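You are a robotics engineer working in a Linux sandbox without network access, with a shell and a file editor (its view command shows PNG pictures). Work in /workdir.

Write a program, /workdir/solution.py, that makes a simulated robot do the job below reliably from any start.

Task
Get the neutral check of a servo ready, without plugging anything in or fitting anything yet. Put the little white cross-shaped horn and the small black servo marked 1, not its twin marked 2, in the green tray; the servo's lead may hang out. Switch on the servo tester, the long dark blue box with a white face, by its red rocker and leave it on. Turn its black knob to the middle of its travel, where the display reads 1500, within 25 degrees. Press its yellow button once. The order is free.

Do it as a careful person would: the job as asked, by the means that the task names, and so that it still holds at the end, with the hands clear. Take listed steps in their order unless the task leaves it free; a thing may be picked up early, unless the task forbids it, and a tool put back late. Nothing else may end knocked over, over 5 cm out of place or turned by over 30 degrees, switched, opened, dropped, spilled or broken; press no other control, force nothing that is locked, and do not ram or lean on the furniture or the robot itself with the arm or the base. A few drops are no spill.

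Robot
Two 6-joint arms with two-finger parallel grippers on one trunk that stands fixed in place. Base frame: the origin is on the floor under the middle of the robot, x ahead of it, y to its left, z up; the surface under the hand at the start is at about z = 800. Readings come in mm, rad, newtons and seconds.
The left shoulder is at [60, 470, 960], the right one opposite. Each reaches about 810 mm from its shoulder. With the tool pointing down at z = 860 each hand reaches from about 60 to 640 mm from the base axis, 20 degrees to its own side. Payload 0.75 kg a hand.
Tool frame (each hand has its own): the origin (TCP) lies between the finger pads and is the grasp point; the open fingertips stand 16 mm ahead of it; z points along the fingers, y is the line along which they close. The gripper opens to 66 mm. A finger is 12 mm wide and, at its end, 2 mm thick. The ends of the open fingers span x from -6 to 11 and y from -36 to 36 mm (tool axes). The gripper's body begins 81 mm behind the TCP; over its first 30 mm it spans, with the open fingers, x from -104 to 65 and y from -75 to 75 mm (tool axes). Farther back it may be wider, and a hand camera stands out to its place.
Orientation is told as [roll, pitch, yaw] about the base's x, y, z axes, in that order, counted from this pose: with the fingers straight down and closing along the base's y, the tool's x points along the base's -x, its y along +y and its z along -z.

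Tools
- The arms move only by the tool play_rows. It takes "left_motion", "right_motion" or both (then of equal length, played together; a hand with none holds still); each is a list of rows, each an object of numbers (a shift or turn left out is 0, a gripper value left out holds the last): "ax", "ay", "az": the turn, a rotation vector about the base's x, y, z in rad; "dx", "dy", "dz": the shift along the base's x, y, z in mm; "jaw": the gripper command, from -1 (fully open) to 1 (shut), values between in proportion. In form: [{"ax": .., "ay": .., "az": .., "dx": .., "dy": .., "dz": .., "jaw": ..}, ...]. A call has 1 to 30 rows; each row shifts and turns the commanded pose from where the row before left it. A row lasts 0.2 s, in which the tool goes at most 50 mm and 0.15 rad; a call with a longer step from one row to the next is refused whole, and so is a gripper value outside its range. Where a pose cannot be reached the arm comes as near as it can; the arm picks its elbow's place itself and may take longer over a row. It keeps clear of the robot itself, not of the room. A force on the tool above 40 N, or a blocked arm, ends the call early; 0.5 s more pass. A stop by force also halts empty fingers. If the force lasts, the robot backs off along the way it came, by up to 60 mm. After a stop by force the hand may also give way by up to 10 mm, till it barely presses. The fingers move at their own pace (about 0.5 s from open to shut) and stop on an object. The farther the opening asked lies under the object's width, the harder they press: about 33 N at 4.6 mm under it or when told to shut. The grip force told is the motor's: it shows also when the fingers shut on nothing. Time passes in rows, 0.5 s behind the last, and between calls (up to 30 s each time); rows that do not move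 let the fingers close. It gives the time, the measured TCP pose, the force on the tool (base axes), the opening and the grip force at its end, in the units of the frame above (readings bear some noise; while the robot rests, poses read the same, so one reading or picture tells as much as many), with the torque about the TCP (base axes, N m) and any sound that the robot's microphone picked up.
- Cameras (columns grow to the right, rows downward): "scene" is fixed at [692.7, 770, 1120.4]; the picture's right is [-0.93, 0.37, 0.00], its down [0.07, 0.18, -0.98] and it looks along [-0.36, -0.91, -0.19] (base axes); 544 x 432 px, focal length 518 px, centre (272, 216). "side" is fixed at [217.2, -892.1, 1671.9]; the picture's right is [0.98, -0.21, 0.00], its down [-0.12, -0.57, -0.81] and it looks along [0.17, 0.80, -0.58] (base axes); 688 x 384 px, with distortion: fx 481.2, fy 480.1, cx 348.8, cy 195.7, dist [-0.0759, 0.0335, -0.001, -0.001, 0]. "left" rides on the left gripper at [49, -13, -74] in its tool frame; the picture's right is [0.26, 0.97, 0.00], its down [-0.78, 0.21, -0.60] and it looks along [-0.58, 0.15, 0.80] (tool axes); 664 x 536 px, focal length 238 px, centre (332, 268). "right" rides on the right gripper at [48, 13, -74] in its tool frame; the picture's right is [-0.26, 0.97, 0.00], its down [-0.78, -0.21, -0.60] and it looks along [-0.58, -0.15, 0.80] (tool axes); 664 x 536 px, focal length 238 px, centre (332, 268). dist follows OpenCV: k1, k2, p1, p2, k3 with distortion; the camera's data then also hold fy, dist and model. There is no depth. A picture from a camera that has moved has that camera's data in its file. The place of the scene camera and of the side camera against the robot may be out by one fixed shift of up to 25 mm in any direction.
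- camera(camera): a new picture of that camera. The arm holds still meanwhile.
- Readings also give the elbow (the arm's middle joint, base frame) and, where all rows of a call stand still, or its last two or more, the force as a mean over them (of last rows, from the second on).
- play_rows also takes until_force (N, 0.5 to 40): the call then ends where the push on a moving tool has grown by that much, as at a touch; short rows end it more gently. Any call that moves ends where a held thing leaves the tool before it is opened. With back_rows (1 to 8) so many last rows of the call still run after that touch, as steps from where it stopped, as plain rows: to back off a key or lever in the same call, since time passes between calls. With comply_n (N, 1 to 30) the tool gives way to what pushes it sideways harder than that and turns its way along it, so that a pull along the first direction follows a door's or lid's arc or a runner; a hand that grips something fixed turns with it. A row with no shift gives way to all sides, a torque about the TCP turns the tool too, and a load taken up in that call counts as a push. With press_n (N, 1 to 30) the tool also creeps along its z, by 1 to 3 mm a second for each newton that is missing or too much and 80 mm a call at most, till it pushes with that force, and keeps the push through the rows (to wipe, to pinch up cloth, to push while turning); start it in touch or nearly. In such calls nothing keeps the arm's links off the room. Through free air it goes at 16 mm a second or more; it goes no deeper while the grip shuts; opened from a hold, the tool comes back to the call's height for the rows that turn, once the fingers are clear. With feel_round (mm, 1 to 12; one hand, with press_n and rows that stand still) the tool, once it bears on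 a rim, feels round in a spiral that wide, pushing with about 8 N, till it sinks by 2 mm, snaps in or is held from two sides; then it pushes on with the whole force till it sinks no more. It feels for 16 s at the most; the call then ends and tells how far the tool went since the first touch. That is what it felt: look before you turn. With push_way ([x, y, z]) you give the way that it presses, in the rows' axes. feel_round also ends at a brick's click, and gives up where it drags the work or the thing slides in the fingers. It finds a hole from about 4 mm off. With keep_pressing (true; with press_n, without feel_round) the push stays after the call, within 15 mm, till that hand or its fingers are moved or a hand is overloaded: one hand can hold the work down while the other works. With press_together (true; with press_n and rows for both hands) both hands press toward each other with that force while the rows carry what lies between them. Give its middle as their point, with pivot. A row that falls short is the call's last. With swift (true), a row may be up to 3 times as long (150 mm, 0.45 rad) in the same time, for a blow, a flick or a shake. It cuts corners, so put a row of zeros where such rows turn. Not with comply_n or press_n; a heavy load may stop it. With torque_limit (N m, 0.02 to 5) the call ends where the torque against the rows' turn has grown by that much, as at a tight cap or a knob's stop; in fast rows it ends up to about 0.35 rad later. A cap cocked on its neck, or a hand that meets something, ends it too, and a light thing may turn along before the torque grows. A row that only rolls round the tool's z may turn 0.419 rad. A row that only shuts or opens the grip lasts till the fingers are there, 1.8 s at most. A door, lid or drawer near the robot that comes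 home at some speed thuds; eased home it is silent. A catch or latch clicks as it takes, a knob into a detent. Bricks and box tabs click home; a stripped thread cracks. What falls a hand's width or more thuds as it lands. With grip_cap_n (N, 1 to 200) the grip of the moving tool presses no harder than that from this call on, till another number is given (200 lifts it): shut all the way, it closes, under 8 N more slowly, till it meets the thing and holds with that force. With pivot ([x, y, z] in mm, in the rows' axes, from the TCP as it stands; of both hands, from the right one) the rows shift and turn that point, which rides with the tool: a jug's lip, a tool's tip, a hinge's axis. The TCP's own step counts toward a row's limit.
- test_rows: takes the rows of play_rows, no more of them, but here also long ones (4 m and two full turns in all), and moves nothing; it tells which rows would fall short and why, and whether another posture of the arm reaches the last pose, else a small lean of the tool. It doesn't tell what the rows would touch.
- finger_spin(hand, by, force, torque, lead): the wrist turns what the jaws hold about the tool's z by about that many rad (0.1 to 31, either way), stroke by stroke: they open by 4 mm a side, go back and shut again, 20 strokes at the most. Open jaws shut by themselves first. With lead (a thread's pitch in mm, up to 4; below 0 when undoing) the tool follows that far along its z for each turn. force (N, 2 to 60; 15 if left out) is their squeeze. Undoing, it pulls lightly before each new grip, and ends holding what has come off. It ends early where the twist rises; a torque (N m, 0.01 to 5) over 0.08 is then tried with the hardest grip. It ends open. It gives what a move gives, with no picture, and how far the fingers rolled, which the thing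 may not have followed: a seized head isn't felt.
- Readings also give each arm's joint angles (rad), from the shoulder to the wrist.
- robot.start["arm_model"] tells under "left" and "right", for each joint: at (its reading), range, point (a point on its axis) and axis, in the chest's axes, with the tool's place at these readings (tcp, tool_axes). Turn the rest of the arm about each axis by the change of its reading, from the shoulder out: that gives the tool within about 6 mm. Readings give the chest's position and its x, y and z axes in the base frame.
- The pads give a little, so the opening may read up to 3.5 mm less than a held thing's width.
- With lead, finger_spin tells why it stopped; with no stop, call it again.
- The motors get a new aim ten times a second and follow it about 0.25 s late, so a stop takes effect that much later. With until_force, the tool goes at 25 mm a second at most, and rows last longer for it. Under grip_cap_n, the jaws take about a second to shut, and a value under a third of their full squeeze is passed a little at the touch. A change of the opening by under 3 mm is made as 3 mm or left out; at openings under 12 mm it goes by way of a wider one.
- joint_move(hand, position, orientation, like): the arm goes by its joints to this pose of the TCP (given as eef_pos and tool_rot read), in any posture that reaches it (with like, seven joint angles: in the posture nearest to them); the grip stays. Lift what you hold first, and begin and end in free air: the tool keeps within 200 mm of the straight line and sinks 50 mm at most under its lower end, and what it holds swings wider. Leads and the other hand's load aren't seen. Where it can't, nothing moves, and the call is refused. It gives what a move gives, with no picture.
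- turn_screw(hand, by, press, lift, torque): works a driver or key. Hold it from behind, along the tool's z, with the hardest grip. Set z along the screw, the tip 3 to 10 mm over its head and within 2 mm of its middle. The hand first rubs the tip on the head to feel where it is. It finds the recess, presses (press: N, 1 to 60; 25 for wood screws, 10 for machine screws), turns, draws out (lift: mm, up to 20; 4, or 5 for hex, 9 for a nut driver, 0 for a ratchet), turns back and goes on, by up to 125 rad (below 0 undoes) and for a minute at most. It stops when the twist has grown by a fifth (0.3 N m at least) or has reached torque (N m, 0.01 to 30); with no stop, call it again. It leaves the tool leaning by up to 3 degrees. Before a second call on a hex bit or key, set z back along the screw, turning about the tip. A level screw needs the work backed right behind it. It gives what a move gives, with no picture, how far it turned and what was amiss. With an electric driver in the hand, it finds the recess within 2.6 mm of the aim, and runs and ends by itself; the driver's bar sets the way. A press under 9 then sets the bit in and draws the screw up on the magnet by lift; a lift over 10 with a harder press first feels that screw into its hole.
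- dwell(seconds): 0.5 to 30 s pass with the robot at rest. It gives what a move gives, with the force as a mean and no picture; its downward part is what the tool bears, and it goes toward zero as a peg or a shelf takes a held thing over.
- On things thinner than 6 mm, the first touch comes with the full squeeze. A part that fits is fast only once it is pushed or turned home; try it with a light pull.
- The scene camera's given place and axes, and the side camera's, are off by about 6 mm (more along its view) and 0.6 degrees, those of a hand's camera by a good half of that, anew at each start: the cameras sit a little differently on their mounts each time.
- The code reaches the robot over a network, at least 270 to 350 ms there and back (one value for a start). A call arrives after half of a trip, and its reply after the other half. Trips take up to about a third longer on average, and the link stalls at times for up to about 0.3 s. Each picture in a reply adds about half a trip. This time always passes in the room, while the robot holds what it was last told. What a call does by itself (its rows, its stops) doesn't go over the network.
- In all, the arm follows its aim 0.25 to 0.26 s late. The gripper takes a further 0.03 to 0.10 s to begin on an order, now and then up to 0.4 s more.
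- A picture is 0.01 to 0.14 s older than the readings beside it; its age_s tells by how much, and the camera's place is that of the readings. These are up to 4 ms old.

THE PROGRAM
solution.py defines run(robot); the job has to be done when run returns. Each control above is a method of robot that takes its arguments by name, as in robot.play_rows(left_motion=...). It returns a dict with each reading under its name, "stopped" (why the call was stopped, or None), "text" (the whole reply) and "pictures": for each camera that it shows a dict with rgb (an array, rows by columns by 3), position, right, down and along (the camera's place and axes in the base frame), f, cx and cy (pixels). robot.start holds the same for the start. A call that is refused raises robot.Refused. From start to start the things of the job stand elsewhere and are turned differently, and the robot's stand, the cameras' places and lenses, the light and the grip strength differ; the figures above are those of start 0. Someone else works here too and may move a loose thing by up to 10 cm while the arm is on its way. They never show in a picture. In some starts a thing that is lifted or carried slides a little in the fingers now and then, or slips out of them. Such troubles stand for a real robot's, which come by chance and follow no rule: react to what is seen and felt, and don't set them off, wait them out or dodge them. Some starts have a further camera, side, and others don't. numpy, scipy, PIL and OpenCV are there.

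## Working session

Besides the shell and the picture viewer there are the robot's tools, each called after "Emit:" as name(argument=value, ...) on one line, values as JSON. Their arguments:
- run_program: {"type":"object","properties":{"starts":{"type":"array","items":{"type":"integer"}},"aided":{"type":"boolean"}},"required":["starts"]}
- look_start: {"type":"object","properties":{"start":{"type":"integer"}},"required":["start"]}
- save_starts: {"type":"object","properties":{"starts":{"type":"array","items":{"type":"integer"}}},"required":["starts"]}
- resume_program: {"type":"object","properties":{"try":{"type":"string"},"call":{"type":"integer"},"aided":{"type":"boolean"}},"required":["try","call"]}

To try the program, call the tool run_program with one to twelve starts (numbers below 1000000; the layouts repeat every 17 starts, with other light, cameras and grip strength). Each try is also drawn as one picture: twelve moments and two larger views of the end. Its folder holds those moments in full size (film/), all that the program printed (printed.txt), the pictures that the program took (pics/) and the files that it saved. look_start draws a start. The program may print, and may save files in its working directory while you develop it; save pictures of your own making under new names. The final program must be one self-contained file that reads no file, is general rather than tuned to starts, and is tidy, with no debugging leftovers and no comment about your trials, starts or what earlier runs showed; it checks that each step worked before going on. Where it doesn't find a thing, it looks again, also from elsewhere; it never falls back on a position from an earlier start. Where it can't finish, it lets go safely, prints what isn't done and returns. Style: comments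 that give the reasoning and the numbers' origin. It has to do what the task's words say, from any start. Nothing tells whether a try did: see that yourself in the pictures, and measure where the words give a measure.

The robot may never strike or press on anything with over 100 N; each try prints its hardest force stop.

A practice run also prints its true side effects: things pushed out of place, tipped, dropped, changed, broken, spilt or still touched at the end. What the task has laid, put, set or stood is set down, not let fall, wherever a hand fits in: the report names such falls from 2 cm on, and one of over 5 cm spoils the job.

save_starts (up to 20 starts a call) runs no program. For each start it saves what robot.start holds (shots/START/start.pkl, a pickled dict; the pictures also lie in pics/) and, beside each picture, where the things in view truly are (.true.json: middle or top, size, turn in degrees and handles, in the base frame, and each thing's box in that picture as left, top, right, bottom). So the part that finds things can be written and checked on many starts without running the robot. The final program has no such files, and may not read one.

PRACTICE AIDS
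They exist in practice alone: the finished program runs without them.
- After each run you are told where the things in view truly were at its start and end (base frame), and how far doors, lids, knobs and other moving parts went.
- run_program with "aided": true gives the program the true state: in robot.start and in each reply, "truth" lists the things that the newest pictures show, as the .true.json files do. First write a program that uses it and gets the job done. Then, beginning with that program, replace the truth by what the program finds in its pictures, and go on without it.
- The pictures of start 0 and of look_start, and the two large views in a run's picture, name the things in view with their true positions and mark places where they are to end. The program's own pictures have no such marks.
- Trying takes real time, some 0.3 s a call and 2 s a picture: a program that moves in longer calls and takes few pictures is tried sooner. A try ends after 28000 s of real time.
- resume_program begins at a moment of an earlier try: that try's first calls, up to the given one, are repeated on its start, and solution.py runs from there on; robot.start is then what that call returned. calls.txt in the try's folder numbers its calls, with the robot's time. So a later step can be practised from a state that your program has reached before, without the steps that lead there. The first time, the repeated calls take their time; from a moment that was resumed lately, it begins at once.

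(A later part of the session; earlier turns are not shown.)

View /tmp/a.png

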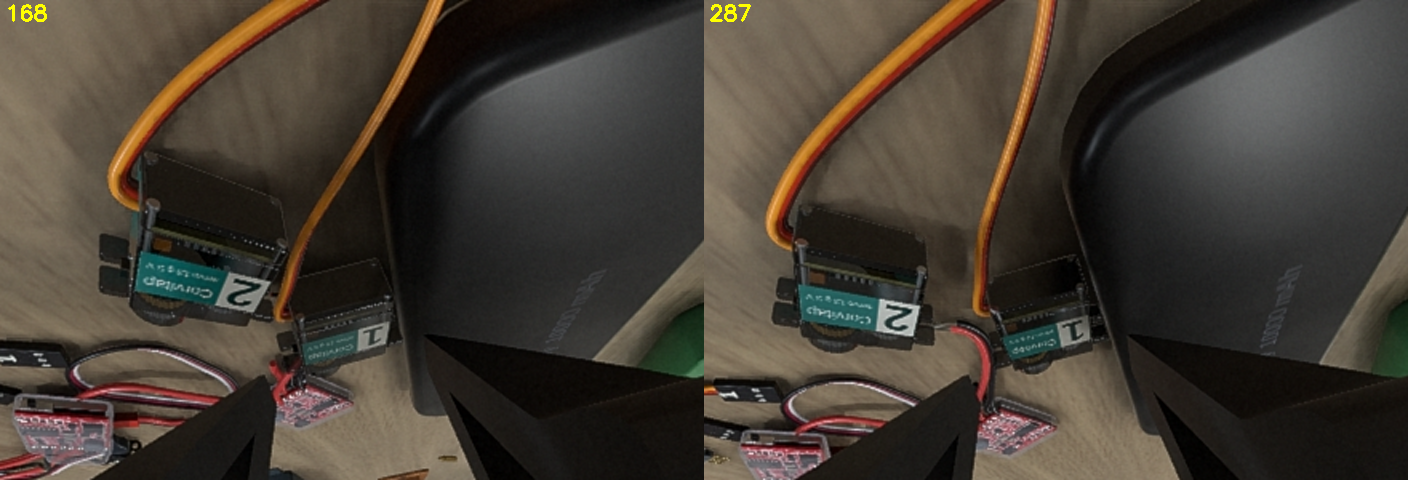

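```bash
cd /workdir && wc -l src/*.py && cat build.sh && cat src/a_core.py src/b_arm.py
```

```text
  228 src/a_core.py
  358 src/b_arm.py
  350 src/c_see.py
  177 src/d_tester.py
  362 src/e_fetch.py
 1475 total
cd /workdir; cat src/[a-x]_*.py dev/rec.py dev/wrap.py > solution.py; python3 -c "import solution"
from contextlib import suppress
from itertools import chain, product

import cv2
import numpy as np
from scipy.optimize import minimize
from scipy.spatial.transform import Rotation

BENCH = 800.0                               # height of the bench top, as told
UP = np.array([0.0, 0.0, 1.0])
FINGERS_DOWN = np.diag([-1.0, 1.0, -1.0])   # tool axes at roll = pitch = yaw = 0


class Failed(Exception):
    """A step could not be done; the text says why."""


# --------------------------------------------------------------------------- geometry

def turn(vector):
    return Rotation.from_rotvec(vector).as_matrix()


def turn_between(start, end):
    """Rotation vector, in base axes, that takes one orientation to the other."""
    return Rotation.from_matrix(end @ start.T).as_rotvec()


def about_z(degrees):
    return turn(UP * np.radians(degrees))


def azimuth(vector):
    return float(np.degrees(np.arctan2(vector[1], vector[0])))


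def wrap(degrees, period=360.0):
    return (degrees + period / 2) % period - period / 2


def unit(vectors):
    vectors = np.asarray(vectors, float)
    return vectors / np.maximum(np.linalg.norm(vectors, axis=-1, keepdims=True), 1e-9)


def attitude(heading, lean, roll=0.0):
    """Tool axes with the fingers leaning from straight down toward a heading, then rolled."""
    return about_z(heading) @ turn([0, -np.radians(lean), 0]) @ FINGERS_DOWN @ about_z(roll)


class Pose:
    """A rigid frame: its origin p and its axes, the columns of R."""

    def __init__(self, p, R=np.eye(3)):
        self.p, self.R = np.array(p, float), np.array(R, float)

    def __call__(self, points):
        return np.asarray(points, float) @ self.R.T + self.p

    def __matmul__(self, other):
        return Pose(self(other.p), self.R @ other.R)

    def inverse(self):
        return Pose(-self.p @ self.R, self.R.T)

    def shifted(self, shift):
        return Pose(self.p + shift, self.R)

    def levelled(self, z):
        return Pose([self.p[0], self.p[1], z], about_z(self.yaw))

    @property
    def yaw(self):
        return azimuth(self.R[:, 0])


# --------------------------------------------------------------------------- pictures

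class View:
    """A hand camera's picture with the poses of the camera and of the tool that carries it."""

    def __init__(self, picture, tool, mount, gap):
        self.rgb = np.asarray(picture["rgb"], np.float32)
        self.f, self.centre = picture["f"], np.array([picture["cx"], picture["cy"]]) - 0.5
        self.tool, self.mount, self.gap = tool, mount, gap
        self.free = np.ones(self.rgb.shape[:2], np.float32)

    @property
    def camera(self):
        return self.tool @ self.mount

    def project(self, points):
        local = self.camera.inverse()(points)
        depth = np.maximum(local[..., 2:], 1e-3)     # what lies behind lands far outside
        return np.clip(local[..., :2] / depth * self.f + self.centre, -1e4, 1e4)

    def on_plane(self, pixels, z):
        flat = (np.asarray(pixels, float) - self.centre) / self.f
        rays = np.concatenate([flat, np.ones_like(flat[..., :1])], -1) @ self.camera.R.T
        return self.camera.p + rays * (z - self.camera.p[2]) / np.minimum(rays[..., 2:], -1e-3)

    def sample(self, image, pixels):
        pixels = pixels.astype(np.float32)
        return cv2.remap(image, pixels[..., 0], pixels[..., 1], cv2.INTER_LINEAR)

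    def hide(self, corners):
        """Mark what a convex body covers (corners in the tool frame), with a margin of 3 pixels."""
        hull = cv2.convexHull(self.project(self.tool(corners)).astype(np.int32))
        cv2.fillConvexPoly(self.free, hull, 0)
        cv2.polylines(self.free, [hull], True, 0, 7)

    def plan(self, frame, half_x, half_y, step, image=None):
        """The frame's xy plane seen from above (columns: x, rows: y), and where it is in view."""
        x, y = np.meshgrid(grid(half_x, step), grid(half_y, step))
        pixels = self.project(frame(np.dstack([x, y, 0 * x])))
        image = self.rgb if image is None else image
        return self.sample(image, pixels), self.sample(self.free, pixels) > 0.99


def grid(half, step):
    count = int(round(half / step))
    return np.arange(-count, count + 1) * step


def blur(image, sigma):
    return cv2.GaussianBlur(image, (0, 0), sigma)


def line(a, b, bright, spacing=4.0, span=(0.05, 0.95)):
    """Points on a straight edge; each row holds place, direction and the way to the bright side."""
    a, b = np.array(a, float), np.array(b, float)
    count = max(2, int(np.linalg.norm(b - a) * (span[1] - span[0]) / spacing) + 1)
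    return np.array([[a + (b - a) * s, unit(b - a), bright] for s in np.linspace(*span, count)])


def rectangle(x0, x1, y0, y1, z, outward, spacing=4.0):
    """Edge points of a level rectangle, bright outside (outward = 1) or inside (-1)."""
    return np.concatenate([line((x0, y0, z), (x0, y1, z), (-outward, 0, 0), spacing),
                           line((x1, y0, z), (x1, y1, z), (outward, 0, 0), spacing),
                           line((x0, y0, z), (x1, y0, z), (0, -outward, 0), spacing),
                           line((x0, y1, z), (x1, y1, z), (0, outward, 0), spacing)])


def fit_edges(view, image, edges, guess, slack, reaches, masked=True):
    """Refine a model's pose until its edges lie on the picture's dark-to-bright steps.

    slack: how far the guess may be out (three shifts in mm, three turns in degrees, base axes).
    reaches: how many pixels to search to each side, round by round.
    Returns the pose, and for each edge point whether it is in view and whether it fits.
    """
    pose, moved = guess, np.zeros(6)
    prior = 1 / np.r_[slack[:3], np.radians(slack[3:])] ** 2
    for reach in reaches:
        points = pose(edges[:, 0])
        pixels = view.project(points)
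        along = unit(view.project(points + 0.1 * edges[:, 1] @ pose.R.T) - pixels)
        normal = along[:, ::-1] * [1, -1]
        bright = view.project(points + 0.1 * edges[:, 2] @ pose.R.T) - pixels
        normal *= np.sign((normal * bright).sum(1))[:, None]
        offsets = grid(reach + 1, 0.25)
        track = pixels[:, None] + normal[:, None] * offsets[:, None]
        profile = view.sample(image, track)
        seen = view.sample(view.free, track).min(1) > 0.99 if masked else np.ones(len(edges), bool)
        # A step counts by its size against the local brightness, and more the nearer it lies.
        steps = (profile[:, 8:] - profile[:, :-8]) / (profile.mean(1, keepdims=True) + 20)
        offsets = offsets[4:-4]
        best = (steps * np.exp(-0.25 * (offsets / reach) ** 2)).argmax(1)
        found = seen & (steps[np.arange(len(best)), best] > 0.06)
        target = pixels + normal * offsets[best, None]
        for _ in range(4):
            points = pose(edges[:, 0])
            pixels = view.project(points)
            miss = ((target - pixels) * normal).sum(1)
            slope = np.stack([((view.project(points + 0.01 * axis) - pixels) * normal).sum(1) * 100
                              for axis in np.eye(3)], 1)
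            jacobian = np.c_[slope, np.cross(points - pose.p, slope)]
            # Cauchy weights; neighbouring points share their errors, hence a whole pixel of noise.
            weight = found / (1 + (miss / max(0.5, reach / 4)) ** 2) / max(1.0, reach / 4) ** 2
            change = np.linalg.solve(jacobian.T * weight @ jacobian + np.diag(prior),
                                     jacobian.T @ (weight * miss) - prior * moved)
            pose = Pose(pose.p + change[:3], turn(change[3:]) @ pose.R)
            moved += change
    return pose, seen, found & (np.abs(miss) < 1.0)


# --------------------------------------------------------------------------- the fingers

# Middle of the fingertips' ends in the tool frame, from their outline in the hand cameras.
TIP = np.array([4.0, 0.0, 16.5])


def finger_edges(gap):
    """The outline of both fingertips (tool frame): back edge, end, and front edge."""
    edges = []
    for side in (-1, 1):
        def at(x, out, z):
            return x, side * (gap / 2 + out), z
        edges += [line(at(19.0, 9.8, -20), at(9.0, 2.1, 16.6), (1, 0, 0), 2, (0.2, 0.95)),
                  line(at(9.0, 0, 16.6), at(-0.7, 0, 16.6), (0, 0, 1), 0.7, (0.15, 0.85)),
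                  line(at(-0.7, 0, 16.6), at(-11.7, 2.6, -20), (-1, 0, 0), 2.5, (0.05, 1.3))]
    return np.concatenate(edges)


def hide_gripper(view):
    """Mark what the fingers and, at the picture's foot, the gripper's body cover."""
    tip = [(9, 0, 16.6), (9, 2.1, 16.6), (-0.7, 0, 16.6), (-16, 3.6, -34), (19, 9.8, -20),
           (19, 2.6, -20)]
    root = [(19, 2, -20), (19, 10, -20), (25, 3, -28), (25, 16, -29), (27, 3, -38), (27, 20, -40),
            (20, 30, -60), (20, 2, -60), (-16, 3.6, -34), (-16, 4, -60)]
    for side, part in product((-1, 1), (tip, root)):
        view.hide([(x, side * (view.gap / 2 + out), z) for x, out, z in part])
    view.free[int(0.865 * len(view.free)):] = 0


def fit_mount(view):
    """Where the camera truly sits against its own open fingers, and the share of outline that fits.

    The mount is out by some millimetres (most along the view) and by about half a degree.
    """
    image = blur(view.rgb.mean(2), 0.7)
    pose, _, fits = fit_edges(view, image, finger_edges(view.gap), view.tool,
                              [6, 6, 8, 0.4, 0.4, 0.4], [28, 20, 12, 6, 3, 2, 2], masked=False)
    return pose.inverse() @ view.camera, fits.mean()


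def camera_pose(picture):
    axes = np.c_[picture["right"], picture["down"], picture["along"]]
    return Pose(picture["position"], Rotation.from_matrix(axes).as_matrix())


# --------------------------------------------------------------------------- the arms

# Measured on the arm, joint by joint from the waist to the wrist's roll. The shoulder's figures
# grow with the weight that it bears, that is, with the wrist's distance from it.
STIFFNESS = np.array([43.0, 265.0, 227.0, 78.0, 37.0, 10.4])              # N m per rad
DEAD_BAND = np.array([2.3, 7.0, 6.0, 1.8, 4.5, 2.5]) / 1000               # rad of lead till it moves
SAG = np.array([0.0, 0.0, -6.0, 0.0, -2.0, 0.0]) / 1000                   # rad of lead for weight
SHOULDER_BAND, SHOULDER_SAG = 0.026e-3, -0.053e-3                         # rad per mm of distance
FULL_GAP = 66.0
CLEAR = BENCH + 90                      # fingertips this high pass over the tallest thing, a battery


class Arm:
    """One arm with its camera.

    The joints are soft and stick, so each move is planned in joint angles, given the lead that
    friction and weight ask for, and only then turned into rows. Poses passed in and out are true
    ones: the motors' reading plus the error (twist, offset) last measured in a picture.
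    """

    def __init__(self, robot, side):
        self.robot, self.side = robot, side
        self.reading = robot.start
        model = robot.start["arm_model"][side]
        points = np.array(model["point"]) + robot.start["chest position"]
        self.shoulder, elbow, wrist = points[1], points[3], points[5]
        self.upper = np.linalg.norm(elbow - self.shoulder)
        self.fore = np.linalg.norm(wrist - elbow)
        self.hand = np.linalg.norm(np.array(model["tcp"]) - model["point"][5])
        self.crook = np.arccos((elbow - self.shoulder)[2] / self.upper) - model["at"][1]
        self.mirror = np.array([-1, 1, 1, -1, 1, -1]) if side == "left" else np.ones(6)
        self.command = self.joints                # joint angles that the rows so far have led to
        self.trim = np.zeros(6)                   # lead that the joints ask for beyond the figures
        self.twist, self.offset = np.eye(3), np.zeros(3)
        self.jaw, self.clicked = -1.0, False
        self.told_mount = self.read_pose.inverse() @ camera_pose(robot.start["pictures"][side])
        self.mount, self.mount_fit = self.told_mount, 0.0
        self.sync()

    # ---- readings

    @property
    def joints(self):
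        return np.delete(self.reading[self.side + "_joint angles"], 2) * self.mirror

    @property
    def read_pose(self):
        rotation = Rotation.from_euler("xyz", self.reading[self.side + "_tool_rot"]).as_matrix()
        return Pose(self.reading[self.side + "_eef_pos"], rotation @ FINGERS_DOWN)

    @property
    def pose(self):
        return self.corrected(self.read_pose)

    @property
    def tip(self):
        return self.pose(TIP)

    @property
    def gap(self):
        return self.reading[self.side + "_finger_gap"]

    def corrected(self, read):
        return Pose(read.p + self.offset, self.twist @ read.R)

    def heading(self, point):
        return azimuth(np.asarray(point) - self.shoulder)

    # ---- kinematics

    def chain(self, q):
        """The tool's pose at these joint angles, with each joint's place and axis."""
        waist = turn(UP * q[0])
        fore = waist @ turn([0, q[1] + q[2], 0])
        rolled = fore @ turn(UP * q[3])
        tool = rolled @ turn([0, q[4], 0]) @ turn(UP * q[5])
        elbow = self.shoulder + self.upper * (waist @ turn([0, q[1] + self.crook, 0]))[:, 2]
        wrist = elbow + self.fore * fore[:, 2]
        places = np.array([self.shoulder, self.shoulder, elbow, wrist, wrist, wrist])
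        axes = np.array([UP, waist[:, 1], waist[:, 1], fore[:, 2], rolled[:, 1], tool[:, 2]])
        return Pose(wrist + self.hand * tool[:, 2], tool), places, axes

    def solve(self, pose, spare=6.0):
        """Joint angles for a true pose (elbow up), or None if it is out of comfortable reach.

        spare: mm kept from the stretched arm, where friction would read as a great force.
        """
        tool = self.twist.T @ pose.R
        reach = pose.p - self.offset - self.hand * tool[:, 2] - self.shoulder
        length = np.linalg.norm(reach)
        if not 170 < length < self.upper + self.fore - spare:
            return None
        rise = np.arccos((self.upper ** 2 + length ** 2 - self.fore ** 2) / (2 * self.upper * length))
        fall = np.arccos((self.fore ** 2 + length ** 2 - self.upper ** 2) / (2 * self.fore * length))
        waist, slope = np.arctan2(reach[1], reach[0]), np.arccos(reach[2] / length)
        shoulder = slope - rise - self.crook
        wrist = (turn(UP * waist) @ turn([0, slope + fall, 0])).T @ tool
        q = np.array([waist, shoulder, slope + fall - shoulder, np.arctan2(wrist[1, 2], wrist[0, 2]),
                      np.arccos(wrist[2, 2]), np.arctan2(wrist[2, 1], -wrist[2, 0])])
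        # The joints' ranges less a margin, and a wrist that is neither straight nor flipped.
        fine = shoulder < 1.18 and abs(q[3]) < 1.7 and 0.15 < q[4] < 2.1 and abs(q[5]) < 2.98
        return q if fine else None

    def play_of_joints(self, q):
        """Each joint's dead band and sag in this posture."""
        distance = np.hypot(*(self.chain(q)[1][3] - self.shoulder)[:2]) * np.eye(6)[1]
        return DEAD_BAND + SHOULDER_BAND * distance, SAG + SHOULDER_SAG * distance

    # ---- motion

    def sync(self):
        """Rows only shift the commanded pose, so set it outright, to what holds the hand where it is."""
        self.command = self.joints + self.play_of_joints(self.joints)[1] + self.trim
        pose = self.chain(self.command)[0]
        angles = Rotation.from_matrix(pose.R @ FINGERS_DOWN.T).as_euler("xyz")
        try:
            self.reading = self.robot.joint_move(hand=self.side, position=pose.p.tolist(),
                                                 orientation=angles.tolist(),
                                                 like=self.reading[self.side + "_joint angles"])
        except self.robot.Refused:
            self.command = self.joints            # where a stop leaves the command
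        if self.reading.get("stopped"):
            self.command = self.joints

    def slack(self, q):
        """How many mm the arm is short of being stretched."""
        return self.upper + self.fore - np.linalg.norm(self.chain(q)[1][3] - self.shoulder)

    def rows_to(self, goals, pace):
        """Steps (shift, turn) that lead the command through these joint angles, at most pace mm each.

        Near full stretch the joints' friction reads as up to 38 N, and any haste takes that over the
        40 N stop. So shoulder and elbow go slowly there, and every move starts gently.
        """
        legs = [np.linspace(a, b, 21)[1:] for a, b in zip([self.command, *goals], goals)]
        fine = np.vstack([self.command, *legs])
        swings = np.abs(np.diff(fine, axis=0))
        shifts = np.linalg.norm(np.diff([self.chain(q)[0].p for q in fine], axis=0), axis=1)
        speeds = np.interp([self.slack(q) for q in fine[1:]], [20, 45, 110], [0.012, 0.03, 0.1])
        # A row may turn the tool by 0.15 rad, and the joints' turns may add up.
        needs = np.max([shifts / pace, swings[:, 1:3].max(1) / speeds, swings.sum(1) / 0.145], axis=0)
        rows = np.r_[0, np.cumsum(needs + 1e-6)]
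        count = int(rows[-1]) + 1
        marks = np.r_[0, 0.35, np.arange(1, count + 1)] * rows[-1] / count
        path = [self.chain(q)[0] for q in np.transpose([np.interp(marks, rows, q) for q in fine.T])]
        return [np.r_[b.p - a.p, turn_between(a.R, b.R)] for a, b in zip(path, path[1:])]

    def play(self, steps, **options):
        """Play steps with the present opening; False if the call was stopped."""
        rows = [dict(zip(("dx", "dy", "dz", "ax", "ay", "az"), map(float, step)), jaw=self.jaw) for step in steps]
        for first in range(0, len(rows), 30):
            try:
                self.reading = self.robot.play_rows(**{self.side + "_motion": rows[first:first + 30]}, **options)
            except self.robot.Refused as refusal:
                self.sync()
                raise Failed(f"a move was refused: {refusal}")
            self.clicked |= "click" in self.reading["text"]
            if self.reading["stopped"]:
                self.sync()
                return False
        return True

    def lead(self, goals, pace):
        """Take the command through these joint angles, and give the arm a row's time to follow."""
        steps, self.command = self.rows_to(goals, pace), goals[-1]
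        return self.play(steps + [np.zeros(6)])

    def aim(self, pose):
        """The command that brings the joints from where they are to a true pose."""
        goal = self.solve(pose, 3)
        if goal is None:
            raise Failed(f"the {self.side} hand cannot reach {pose.p.round()}")
        band, sag = self.play_of_joints(goal)
        # A joint within a count of its encoder (1.5 mrad) is left alone, inside its dead band.
        way = np.clip((goal - self.joints) / 0.002, -1, 1)
        return goal + sag + self.trim + way * band

    def push(self, pose, pace=10.0):
        """A move that may meet something; False if it was stopped."""
        return self.lead([self.aim(pose)], pace)

    def move(self, pose, pace=40.0):
        """A move through free air, which also shows what lead the joints ask for."""
        for slower in (1, 2, 4):
            before, gap = self.joints, self.gap
            if self.push(pose, pace / slower):
                break
            if self.jaw == 1 and self.gap < gap - 8:
                raise Failed(f"what the {self.side} hand held has slipped out")
            # Only near full stretch can friction be taken for a collision; there, try again.
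            if slower == 4 or self.slack(self.joints) > 55:
                raise Failed(f"the {self.side} hand was stopped on its way")
        # A joint that has moved trails by its dead band; one that stuck lies within it.
        band, sag = self.play_of_joints(self.joints)
        extra, moved = self.command - self.joints - sag, self.joints - before
        shown = np.where(np.abs(moved) > 0.004, extra - np.sign(moved) * band,
                         np.clip(self.trim, extra - band, extra + band))
        self.trim += 0.5 * (np.clip(shown, -0.03, 0.03) - self.trim)

    def settle(self, pose, within=1.5):
        """Move, and correct until the fingertips are that near, five times at the most."""
        trim = self.trim.copy()
        for _ in range(5):
            self.move(pose, 20)
            miss = np.linalg.norm(self.tip - pose(TIP))
            if miss < within:
                return
        if miss > 5:                              # more than friction explains: stop leaning on what is there
            self.trim = trim
            self.push(self.pose)

    def glide(self, pose, pace=40.0):
        """Move with the fingertips on a straight line, in stages that bow by 5 mm at the most."""
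        start, tip = self.pose, self.tip
        swing = turn_between(start.R, pose.R)
        count = int(max(np.linalg.norm(pose(TIP) - tip) / 110, np.linalg.norm(swing) / 0.7)) + 1
        for share in np.linspace(0, 1, count + 1)[1:]:
            stage = tips_at(tip + share * (pose(TIP) - tip), turn(share * swing) @ start.R)
            if share == 1 or self.solve(stage) is not None:
                self.move(stage, pace)

    def lifted(self, pose, z):
        """The pose with the fingertips at least this high, drawn in as far as the reach asks for."""
        angles = self.solve(pose, 0)
        spare = 12 if angles is None else np.clip(self.slack(angles) - 3, 10, 35)
        pose = pose.shifted(UP * max(z - pose(TIP)[2], 0))
        inward = unit((self.shoulder - pose.p) * [1, 1, 0])
        for drawn in range(0, 150, 3):
            if self.solve(pose.shifted(inward * drawn), spare) is not None:
                return pose.shifted(inward * drawn)
        return pose

    def rise(self, z, pace=30.0):
        if self.tip[2] < z - 8:
            self.glide(self.lifted(self.pose, z), pace)

    def travel(self, pose):
        """Go up clear of all that stands on the bench, across, and down to the pose."""
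        if np.linalg.norm((pose(TIP) - self.tip)[:2]) > 50:
            self.rise(CLEAR)
            self.glide(self.lifted(pose, CLEAR))
            if pose(TIP)[2] >= CLEAR:
                return
        self.glide(pose)

    def lower_onto(self, pose):
        """Go down, 2 mm at a time, till the hand or its load rests; returns how far above the pose."""
        for depth in range(-3, 12, 2):
            height = self.tip[2]
            lagging = height - pose(TIP)[2] + depth
            if not self.push(pose.shifted(-UP * depth)) or (lagging > 3 and height - self.tip[2] < 0.6):
                break
        above = self.tip[2] - pose(TIP)[2]
        self.push(self.pose)                      # take the lead off, so that it rests without leaning
        return above

    def lead_for(self, point, force):
        """The extra lead that makes the soft joints push with this force at a point of the tool."""
        tool, places, axes = self.chain(self.joints)
        return np.cross(axes, tool(point) - places) @ force / 1000 / STIFFNESS

    def grip(self, gap, force=200):
        """Set the opening; with a force, shut on a thing no harder than that."""
        self.jaw = float(1 - 2 * gap / FULL_GAP)
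        for _ in range(2):                        # a stop by force halts the fingers too
            if self.play(np.zeros((4, 6)), grip_cap_n=force):
                break

    # ---- camera

    def look(self, picture=None):
        picture = picture or self.robot.camera(camera=self.side)["pictures"][self.side]
        read = camera_pose(picture) @ self.told_mount.inverse()
        view = View(picture, self.corrected(read), self.mount, self.gap)
        if self.mount_fit < 0.9 and self.gap > FULL_GAP - 2:
            mount, fit = fit_mount(view)
            if fit > max(self.mount_fit, 0.6):
                view.mount, self.mount, self.mount_fit = mount, mount, fit
        hide_gripper(view)
        if self.jaw == 1 and self.gap > 5:        # either part, when held, stays within this box
            view.hide(TIP + list(product((-18, 18), (-17, 17), (-16, 10))))
        return view

    def learn(self, view, seen, true):
        """Update the reading's error from a thing that the view put at one pose and is at another."""
        tool = true @ seen.inverse() @ view.tool
        self.twist = turn(turn_between(view.tool.R, tool.R)) @ self.twist
        self.offset = self.offset + tool.p - view.tool.p
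        view.tool = tool

    def level(self, view, seen, height):
        """Update it from a thing that is known to be level and this high; returns the thing's pose."""
        upright = Pose(view.tool.p, turn(np.cross(seen.R[:, 2], UP))) @ Pose(-view.tool.p)
        true = (upright @ seen).levelled(height)
        self.learn(view, seen, true)
        return true

    def overlook(self, point, height, aside=0.0):
        """A pose with the camera this high above a point, which shows in the picture's free half."""
        for lean in range(15, 60, 5):
            rotation = attitude(self.heading(point) + aside, lean)
            sight = rotation @ [-0.2, 0, 1]       # the fingers leave free 12 degrees back to 24 ahead
            pose = Pose(point + sight * height / sight[2] - rotation @ self.mount.p, rotation)
            if self.solve(pose, 40 if lean < 45 else 20) is not None:
                return pose
        return None


class Tracker:
    """Follows one thing of known height over an arm's pictures.

    The hand is tilted by some degrees from its reading, so a thing seems to drift as the hand comes
    nearer. The tilt and the height error that make it stand still are solved for and given to the arm.
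    """

    def __init__(self, arm, height):
        self.arm, self.height, self.sightings = arm, height, []
        self.twist, self.rise = arm.twist, arm.offset[2]

    def add(self, view, seen):
        """Take in where a view shows the thing; returns its pose as now known."""
        arm = self.arm
        read = Pose(view.tool.p - arm.offset, arm.twist.T @ view.tool.R)
        self.sightings.append((read, view.tool.inverse()(seen.p)))
        change, misfit = self.solve()
        if misfit > 25:                           # far beyond the noise: the thing has been moved
            self.sightings = self.sightings[-1:]
            self.twist, self.rise = arm.twist, arm.offset[2]
            change, _ = self.solve()
        arm.twist, arm.offset[2] = turn(change[:3]) @ self.twist, self.rise + change[3]
        pixel, local = view.project(seen.p), view.tool.inverse() @ seen
        view.tool = arm.corrected(read)
        return Pose(view.on_plane(pixel, self.height), about_z((view.tool @ local).yaw))

    def solve(self):
        """Least squares for turn (3), rise and the thing's x and y; also the squared misfit."""
        rows = [np.diag([20, 20, 20, 0.25, 0, 0.0])]        # priors of 3 degrees and 4 mm
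        sides = [np.zeros(6)]
        for read, local in self.sightings:
            lever = self.twist @ read.R @ local
            ray = self.twist @ read.R @ (local - self.arm.mount.p)
            distance, along = np.linalg.norm(ray), np.outer(unit(ray), unit(ray))
            # The error itself changes with the posture, by about a degree for each radian.
            apart = np.linalg.norm(turn_between(read.R, self.sightings[-1][0].R))
            weight = (np.eye(3) - along) / (0.5 + distance * (0.004 + 0.02 * apart)) + along / (0.025 * distance)
            rows.append(weight @ np.c_[np.cross(np.eye(3), lever).T, UP, -np.eye(3)[:, :2]])
            place = read.p + [*self.arm.offset[:2], self.rise] + lever
            sides.append(weight @ (UP * self.height - place))
        matrix, side = np.vstack(rows), np.concatenate(sides)
        change = np.linalg.lstsq(matrix, side, rcond=None)[0]
        return change, ((matrix @ change - side) ** 2).sum()


def tips_at(point, rotation, part=TIP):
    """The tool pose that has the fingertips' middle, or another part, at this point."""
    return Pose(np.asarray(point) - rotation @ part, rotation)
```

```bash
cd /workdir && cat src/c_see.py
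```

```text
# --------------------------------------------------------------------------- flat patterns

# Middle lines of the bold sans digits on the display and the labels, in hundredths of the type
# size; a digit's cell is 56 wide, its body 69 high and its strokes 12 thick.
STROKES = {
    0: [[28, 64, 16, 59, 11, 44, 11, 24, 16, 9, 28, 5, 40, 9, 45, 24, 45, 44, 40, 59, 28, 64]],
    1: [[12, 53, 29, 64, 30, 5], [12, 5, 47, 5]],
    2: [[11, 51, 15, 60, 28, 64, 40, 60, 44, 49, 39, 38, 22, 24, 10, 6, 46, 6]],
    3: [[11, 53, 16, 61, 28, 64, 39, 61, 43, 51, 37, 40, 25, 35, 39, 31, 45, 20, 40, 8, 28, 5,
         15, 8, 10, 17]],
    4: [[39, 5, 39, 64, 36, 64, 7, 19, 50, 19]],
    5: [[44, 63, 15, 63, 13, 35, 30, 40, 42, 34, 45, 22, 40, 9, 28, 5, 15, 8, 10, 16]],
    6: [[43, 56, 38, 62, 29, 64, 16, 57, 11, 35, 15, 12, 28, 5, 41, 10, 45, 22, 41, 34, 30, 39,
         13, 31]],
    7: [[9, 63, 46, 63, 32, 40, 24, 20, 22, 5]],
    8: [[28, 36, 16, 41, 12, 51, 17, 61, 28, 64, 39, 61, 44, 51, 40, 41, 28, 36, 15, 31, 10, 20,
         15, 8, 28, 4, 41, 8, 46, 20, 41, 31, 28, 36]],
    9: [[12, 13, 17, 7, 27, 5, 39, 12, 45, 35, 41, 57, 27, 64, 15, 59, 11, 46, 15, 34, 26, 29,
         43, 38]],
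}


def glyph(digit, x, y):
    """Whether the digit's ink covers these points, in hundredths of the type size from its middle."""
    points = np.dstack([x + 28, y + 34.5])
    distance = np.full(x.shape, np.inf)
    for stroke in STROKES[digit]:
        corners = np.reshape(stroke, (-1, 2))
        for a, b in zip(corners, corners[1:]):
            share = np.clip((points - a) @ (b - a) / ((b - a) @ (b - a)), 0, 1)
            distance = np.minimum(distance, np.linalg.norm(points - a - share[..., None] * (b - a), axis=2))
    return distance < 6.3


def digit_scores(plan, step, size, digits):
    """How well each digit, in type of this size (mm), matches the bright ink near the plan's middle."""
    x, y = np.meshgrid(grid(0.28 * size, step), grid(0.42 * size, step))
    scores = []
    for digit in digits:
        ink = blur(glyph(digit, x * 100 / size, y * 100 / size).astype(np.float32), 0.04 * size / step)
        scores.append(cv2.matchTemplate(plan, ink, cv2.TM_CCOEFF_NORMED).max())
    return np.array(scores)


class Pattern:
    """How a flat thing looks from above within a disc. It is matched by normalised correlation,
    which takes no notice of a camera's brightness and little of its colour cast.

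    paint(x, y): its colours in its own axes; channels: what is compared, as rows of weights on
    red, green and blue; step: mm a pixel for the search; symmetry: degrees till it looks the same.
    """

    def __init__(self, paint, channels, radius, height, step, symmetry=360):
        self.channels = np.array(channels, np.float32).T
        self.radius, self.height, self.step = radius, height, step
        self.yaws = np.arange(0, symmetry, 10.0)
        x, y = np.meshgrid(grid(radius, step / 4), grid(radius, step / 4))
        sharp = paint(x, y).astype(np.float32) @ self.channels
        self.fine = np.atleast_3d(blur(sharp, 1.6))[::2, ::2]
        self.fine_disc = (np.hypot(x, y) <= radius)[::2, ::2]
        self.disc = (np.hypot(x, y) <= radius)[::4, ::4].astype(np.float32)
        self.turned = []
        for yaw in self.yaws:
            spin = cv2.getRotationMatrix2D((len(x) // 2, len(x) // 2), -yaw, 1)
            template = np.atleast_3d(cv2.warpAffine(blur(sharp, 3), spin, x.shape))[::4, ::4]
            template = (template - template[self.disc > 0].mean(0)) * self.disc[..., None]
            self.turned.append(template / np.linalg.norm(template))

    def search(self, view, centre, radius, count=3):
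        """The best matches within a radius of a place, as (score, pose), the best first."""
        image = view.rgb @ self.channels
        half = radius + self.radius
        plan, seen = view.plan(Pose([*centre[:2], self.height]), half, half, self.step, image)
        if not seen.any():
            return []
        plan = np.atleast_3d(plan)
        plan = (plan - plan[seen].mean(0)) * seen[..., None]

        def over_disc(values):
            return cv2.matchTemplate(values.astype(np.float32), self.disc, cv2.TM_CCORR)

        area = self.disc.sum()
        spread = over_disc((plan ** 2).sum(2)) - sum(over_disc(c) ** 2 for c in plan.transpose(2, 0, 1)) / area
        scores = np.array([cv2.matchTemplate(plan, template, cv2.TM_CCORR) for template in self.turned])
        # A floor of 8 grey levels under the spread keeps faint wood grain from scoring.
        best = scores.max(0) / np.sqrt(spread + 64 * area) * (over_disc(seen) > 0.6 * area)
        found = []
        for _ in range(count):
            row, column = np.unravel_index(best.argmax(), best.shape)
            if best[row, column] < 0.35:
                break
            x, y = (np.array([column, row]) - len(best) // 2) * self.step + centre[:2]
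            yaw = self.yaws[scores[:, row, column].argmax()]
            found.append(self.refine(view, image, Pose([x, y, self.height], about_z(yaw))))
            cv2.circle(best, (int(column), int(row)), int(self.radius / self.step), 0, -1)
        return sorted(found, key=lambda match: -match[0])

    def refine(self, view, image, guess):
        """Tune place, turn and distance; the distance shows in the size, good to some 2 per cent."""
        ray = guess.p - view.camera.p

        def placed(change):
            shift = [change[0] * self.step, change[1] * self.step, 0] + ray * change[3] * 0.03
            return Pose(guess.p + shift, about_z(3 * change[2]) @ guess.R)

        def mismatch(change):
            plan, seen = view.plan(placed(change), self.radius, self.radius, self.step / 2, image)
            seen &= self.fine_disc
            if seen.sum() < 0.5 * self.fine_disc.sum():
                return 0.0
            a, b = (values - values.mean(0) for values in (np.atleast_3d(plan)[seen], self.fine[seen]))
            return -(a * b).sum() / np.sqrt(((a ** 2).sum() + 16 * len(a)) * (b ** 2).sum()) + 0.001 * change[3] ** 2

        result = minimize(mismatch, np.zeros(4), method="Nelder-Mead", options=dict(
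            initial_simplex=np.vstack([np.zeros(4), np.eye(4)]), xatol=0.05, fatol=1e-4))
        return -result.fun, placed(result.x)


def painted(x, ground, *patches):
    """A picture of one ground colour with (mask, colour) patches laid over it."""
    colours = np.tile(np.array(ground, float), x.shape + (1,))
    for mask, colour in patches:
        colours[mask] = colour
    return colours


def box(x, y, x0, x1, y0, y1):
    return (x > x0) & (x < x1) & (y > y0) & (y < y1)


# All measures of the things below are in mm, taken from close pictures; x and y are their own.
WOOD, WHITE, BLACK = (140, 122, 98), (200, 200, 200), (35, 35, 35)


def paint_horn(x, y):
    """A cross of 32 by 17 whose arms taper from 6 to 4 wide; x runs along the long arms."""
    def arm(along, across, length):
        width = 3.1 - 1.1 * np.minimum(np.abs(along) / (length - 2), 1)
        return np.hypot(np.maximum(np.abs(along) - length + 2, 0), across) < width
    return painted(x, WOOD, (arm(x, y, 16) | arm(y, x, 8.6), WHITE), (np.hypot(x, y) < 0.9, WOOD))


def paint_label(x, y):
    """A servo's side: a label with the number on white beside a teal field; y points to the shaft."""
    number = (glyph(1, (x - NUMBER_X) * 100 / NUMBER_SIZE, y * 100 / NUMBER_SIZE)
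              | glyph(2, (x - NUMBER_X) * 100 / NUMBER_SIZE, y * 100 / NUMBER_SIZE))
    return painted(x, BLACK, (box(x, y, -10.6, 10.6, -4.9, 4.9), (50, 135, 128)),
                   (box(x, y, -10.6, -2.6, -4.9, 4.9), WHITE), (number, (120, 120, 120)))


def paint_face(x, y):
    """The tester's face: white, with a blue socket strip, the display and the red rocker."""
    return painted(x, (90, 80, 70), (box(x, y, *FACE), WHITE), (box(x, y, *STRIP), (50, 75, 95)),
                   (box(x, y, *DISPLAY), BLACK), (box(x, y, *ROCKER), (140, 40, 40)))


NUMBER_X, NUMBER_SIZE = -6.6, 10.8
FACE, STRIP = (-48.4, 48.4, -98.5, 98.5), (-45.2, -19.1, -95.6, 95.4)
DISPLAY, ROCKER = (9.6, 35.5, -7.6, 66.8), (1.6, 27.4, 75.7, 92.7)
HORN = Pattern(paint_horn, [(-0.4, 0, 1.4)], 20, BENCH + 4, 1.0, symmetry=180)
LABEL = Pattern(paint_label, [(0.33, 0.33, 0.33), (-1.2, 0.6, 0.6)], 12, BENCH + 12, 0.8)
TESTER = Pattern(paint_face, [(0, 0.5, 0.5), (-0.7, 0, 0.7)], 112, BENCH + 26.3, 4.0)


def label_number(view, label):
    """1 or 2, or None where the picture does not tell them apart."""
    plan, seen = view.plan(label @ Pose([NUMBER_X, 0, 0]), 3.8, 5.2, 0.2)
    one, two = digit_scores(-plan.mean(2), 0.2, NUMBER_SIZE, (1, 2))
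    if seen.all() and max(one, two) > 0.6 and abs(one - two) > 0.12:
        return 1 if one > two else 2
    return None


# --------------------------------------------------------------------------- the tester's face

FACE_EDGES = np.concatenate([rectangle(*FACE, 0, -1), rectangle(*STRIP, 0, 1),
                             rectangle(*DISPLAY, 0, 1, 2.5), rectangle(*ROCKER, 0.7, 1, 2.5)])
# The display's middle, turned so that its text runs along x.
SCREEN = Pose([22.5, 29.6, 0], about_z(-90))
DARK, CENTRED = "dark", "centred"


def fit_face(view, guess, wide):
    """The face's pose, or None if it does not fit; wide: the guess may be a centimetre or two out."""
    image = blur(view.rgb.min(2), 0.6)
    if wide:
        pose, seen, fits = max((fit_edges(view, image, FACE_EDGES, guess.shifted([dx, dy, 0]),
                                          [20, 20, 12, 5, 5, 5], [12, 8, 5, 3, 2, 2])
                                for dx in (-10, 0, 10) for dy in (-10, 0, 10)),
                               key=lambda result: result[2].sum())
    else:
        pose, seen, fits = fit_edges(view, image, FACE_EDGES, guess, [4, 4, 3, 1.5, 1.5, 1.5], [8, 5, 3, 2, 2])
    return pose if fits.sum() > max(60, 0.7 * seen.sum()) else None


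def read_display(view, tester):
    """DARK, the pulse width that it shows, CENTRED for the small line of the centre mode, or None."""
    step = 0.2
    plan, seen = view.plan(tester @ SCREEN, 32, 9, step)
    if not seen.all():
        return None
    # The lit text is white in a green glow. An unlit glass is black, or grey where it mirrors a lamp.
    if np.percentile(plan[..., 1] - plan[..., ::2].max(2), 75) < 10:
        return DARK
    grey = blur(plan.mean(2), 1)
    ink = grey > np.percentile(grey, [20, 97]).mean()
    rows, columns = np.flatnonzero(ink.mean(1) > 0.04), np.flatnonzero(ink.mean(0) > 0.04)
    if len(rows) < 10 or len(columns) < 100:
        return None
    width, height = np.ptp(columns), np.ptp(rows)
    if width > 7 * height:
        return CENTRED if 50 < width * step < 63 and height * step > 3 else None
    # The digits are followed by "us", 1.08 type sizes wide less the line's side bearings.
    readings = []
    for count in (3, 4):
        size = width / (0.556 * count + 1.08)
        value, scores = 0, []
        for place in range(count):
            middle = columns[0] + (0.556 * place + 0.23) * size, (rows[0] + rows[-1]) / 2
            cell = cv2.getRectSubPix(grey, (int(0.7 * size), int(size)), tuple(map(float, middle)))
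            fits = digit_scores(cell, step, size * step, range(10))
            value, scores = 10 * value + int(fits.argmax()), scores + [fits.max()]
        readings.append((min(scores), value))
    score, value = max(readings)
    return value if score > 0.7 and 500 <= value <= 2500 and value % 10 == 0 else None


# --------------------------------------------------------------------------- the tray

TRAY_HALF, TRAY_WALL, TRAY_RIM, TRAY_FLOOR = np.array([75.0, 50.0]), 5.0, 22.0, 3.0


def greenness(rgb):
    """About 0.3 on the tray, lit or shaded, and under 0.1 on wood, white and teal."""
    return (rgb[..., 1] - rgb[..., ::2].max(-1)) / (rgb[..., 1] + 20)


def green_of(view):
    """Where the picture is green, and where that can be told: not behind fingers or the orange lead."""
    rgb = blur(view.rgb, 0.8)
    # Red against blue is about 0.16 on wood, and over 0.5 on all three wires of the lead.
    lead = rgb[..., 0] - rgb[..., 2] > 0.38 * (rgb[..., 0] + rgb[..., 2] + 20)
    known = (view.free > 0) & (cv2.dilate(lead.astype(np.uint8), np.ones((5, 5))) == 0)
    return known & (greenness(rgb) > 0.14), known


def match_tray(view, guess):
    """Slide and turn the tray's silhouette over the green. Returns its pose and the share in common.

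    This goes by areas, so it also works where a part of the tray is hidden or out of the picture.
    """
    green, known = green_of(view)
    rows, columns = 4 * np.argwhere(known[::4, ::4]).T
    eye = view.camera.p
    rays = view.on_plane(np.c_[columns, rows], BENCH) - eye
    near = np.linalg.norm(eye + rays - guess.p, axis=1) < 230
    green, slopes = green[rows, columns][near], rays[near, :2] / rays[near, 2:]

    def placed(change):
        return Pose(guess.p + change[:3] * [10, 10, 3], about_z(5 * change[3]) @ guess.R)

    def overlap(change):
        # A pixel shows the tray if its ray is within the walls at their foot, middle or rim.
        tray = placed(change)
        start, way = tray.inverse()(eye), tray.R[:2, :2].T @ slopes.T
        beyond = [(np.abs(start[:2, None] + way * (z - start[2])) - TRAY_HALF[:, None]).max(0)
                  for z in (2, TRAY_RIM / 2, TRAY_RIM - 1)]
        shape = np.clip(0.5 - np.min(beyond, axis=0) / 2, 0, 1)
        return (shape * green).sum() / max(np.maximum(shape, green).sum(), 100)

    def mismatch(change):
        # Of poses that look alike the nearest wins; the height is known to a few millimetres.
        return -overlap(change) + 0.003 * (np.linalg.norm(change) + change[2] ** 2)

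    change = np.zeros(4)
    for step in (2.0, -1.5, 0.7):
        change = minimize(mismatch, change, method="Nelder-Mead", options=dict(
            initial_simplex=change + step * np.vstack([np.zeros(4), np.eye(4)]), xatol=0.05, fatol=1e-3)).x
    return placed(change), overlap(change)


def find_tray(view):
    """The best match of the tray in a view, as match_tray gives it, or (None, 0)."""
    blobs = cv2.morphologyEx(green_of(view)[0].astype(np.uint8), cv2.MORPH_CLOSE, np.ones((29, 29)))
    best = None, 0.0
    for contour in cv2.findContours(blobs, cv2.RETR_EXTERNAL, cv2.CHAIN_APPROX_SIMPLE)[0]:
        outline = view.on_plane(cv2.convexHull(contour)[:, 0], BENCH + 15)[:, :2].astype(np.float32)
        centre, sides, angle = cv2.minAreaRect(outline)
        # Nothing else that is green is a quarter of the tray's size; far blobs smear out in plan.
        if cv2.contourArea(contour) < 600 or min(sides) < 50 or not 75 < max(sides) < 230:
            continue
        for yaw, shift in product((angle, angle + 90), (-25, 25)):       # one end may be hidden
            guess = Pose([*centre, BENCH], about_z(yaw)) @ Pose([shift, 0, 0])
            best = max(best, match_tray(view, guess), key=lambda match: match[1])
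    return best


def fit_tray(view, guess):
    """The tray's exact pose from its edges, good enough to level the arm by, or None."""
    eye, edges = guess.inverse()(view.camera.p), []
    for outward in ([1, 0], [-1, 0], [0, 1], [0, -1]):
        middle, along = TRAY_HALF * outward, (TRAY_HALF - 8) * outward[::-1]
        # The outline runs along the foot of the walls that face the eye, and the rim of the others.
        z = 3 if (eye[:2] - middle) @ outward > 0 else TRAY_RIM - 1
        edges.append(line([*(middle - along), z], [*(middle + along), z], [-outward[0], -outward[1], 0], 2.5))
    image = blur(view.rgb[..., 1] - view.rgb[..., 0] + 60, 0.6)
    pose, _, fits = fit_edges(view, image, np.concatenate(edges), guess, [8, 8, 8, 4, 4, 4], [6, 4, 2, 2])
    return pose if fits.mean() > 0.7 else None


def tray_floor(view, tray):
    """Points a millimetre apart over the tray's floor, in its axes, and which of them are covered."""
    half = TRAY_HALF - TRAY_WALL
    plan, seen = view.plan(tray @ Pose(UP * 9), *half, 1.0)
    plan = blur(plan, 1)
    # The servo's dark case lets some green through, but far less than a shadow does.
    bare = (greenness(plan) > 0.14) & (plan[..., 1] > 0.4 * np.percentile(plan[..., 1], 75))
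    x, y = np.meshgrid(grid(half[0], 1.0), grid(half[1], 1.0))
    return np.dstack([x, y, 0 * x + TRAY_FLOOR]), (seen & ~bare).astype(np.uint8)


def free_spots(view, tray, room, shoulder, best):
    """Places on the floor, the best first: with this much room, and at the best distance from a shoulder."""
    places, covered = tray_floor(view, tray)
    # Along the edge, the near wall and its white label are seen instead of the floor.
    covered &= np.pad(np.ones(np.array(covered.shape) - 20, np.uint8), 10)
    clear = cv2.distanceTransform(np.pad(1 - covered, 1), cv2.DIST_L2, 5)[1:-1, 1:-1]
    places, clear = places[::3, ::3].reshape(-1, 3), clear[::3, ::3].ravel()
    distance = np.linalg.norm((tray(places) - shoulder)[:, :2], axis=1)
    worth = np.minimum(clear, room) - 0.15 * np.abs(distance - best)
    return places[np.argsort(-worth)[:len(places) // 4]]


def wall_clearance(tray, tool, gap):
    """How many mm the fingers keep from the tray's walls; below zero, one comes down on the rim."""
    clearances = []
    for side in (-1, 1):
        # A finger widens from 10 by 2 mm at its end to 31 by 10 mm, 37 mm behind it.
        points = tool([(x + share * more, side * (gap / 2 + out * (2.1 + 7.7 * share)), 16.6 - 36.6 * share)
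                       for share, out, (x, more) in product(np.linspace(0, 1, 10), (0, 1), ((-0.7, -11), (9, 10)))])
        low = points[points[:, 2] < BENCH + TRAY_RIM + 3]
        beyond = (np.abs(tray.inverse()(low)[:, :2]) - TRAY_HALF).max(1)
        clearances.append(max(beyond.min(), -TRAY_WALL - beyond.max()))
    return min(clearances)


def inside(tray, point, margin):
    return bool((np.abs(tray.inverse()(point)[:2]) < TRAY_HALF - TRAY_WALL - margin).all())
```

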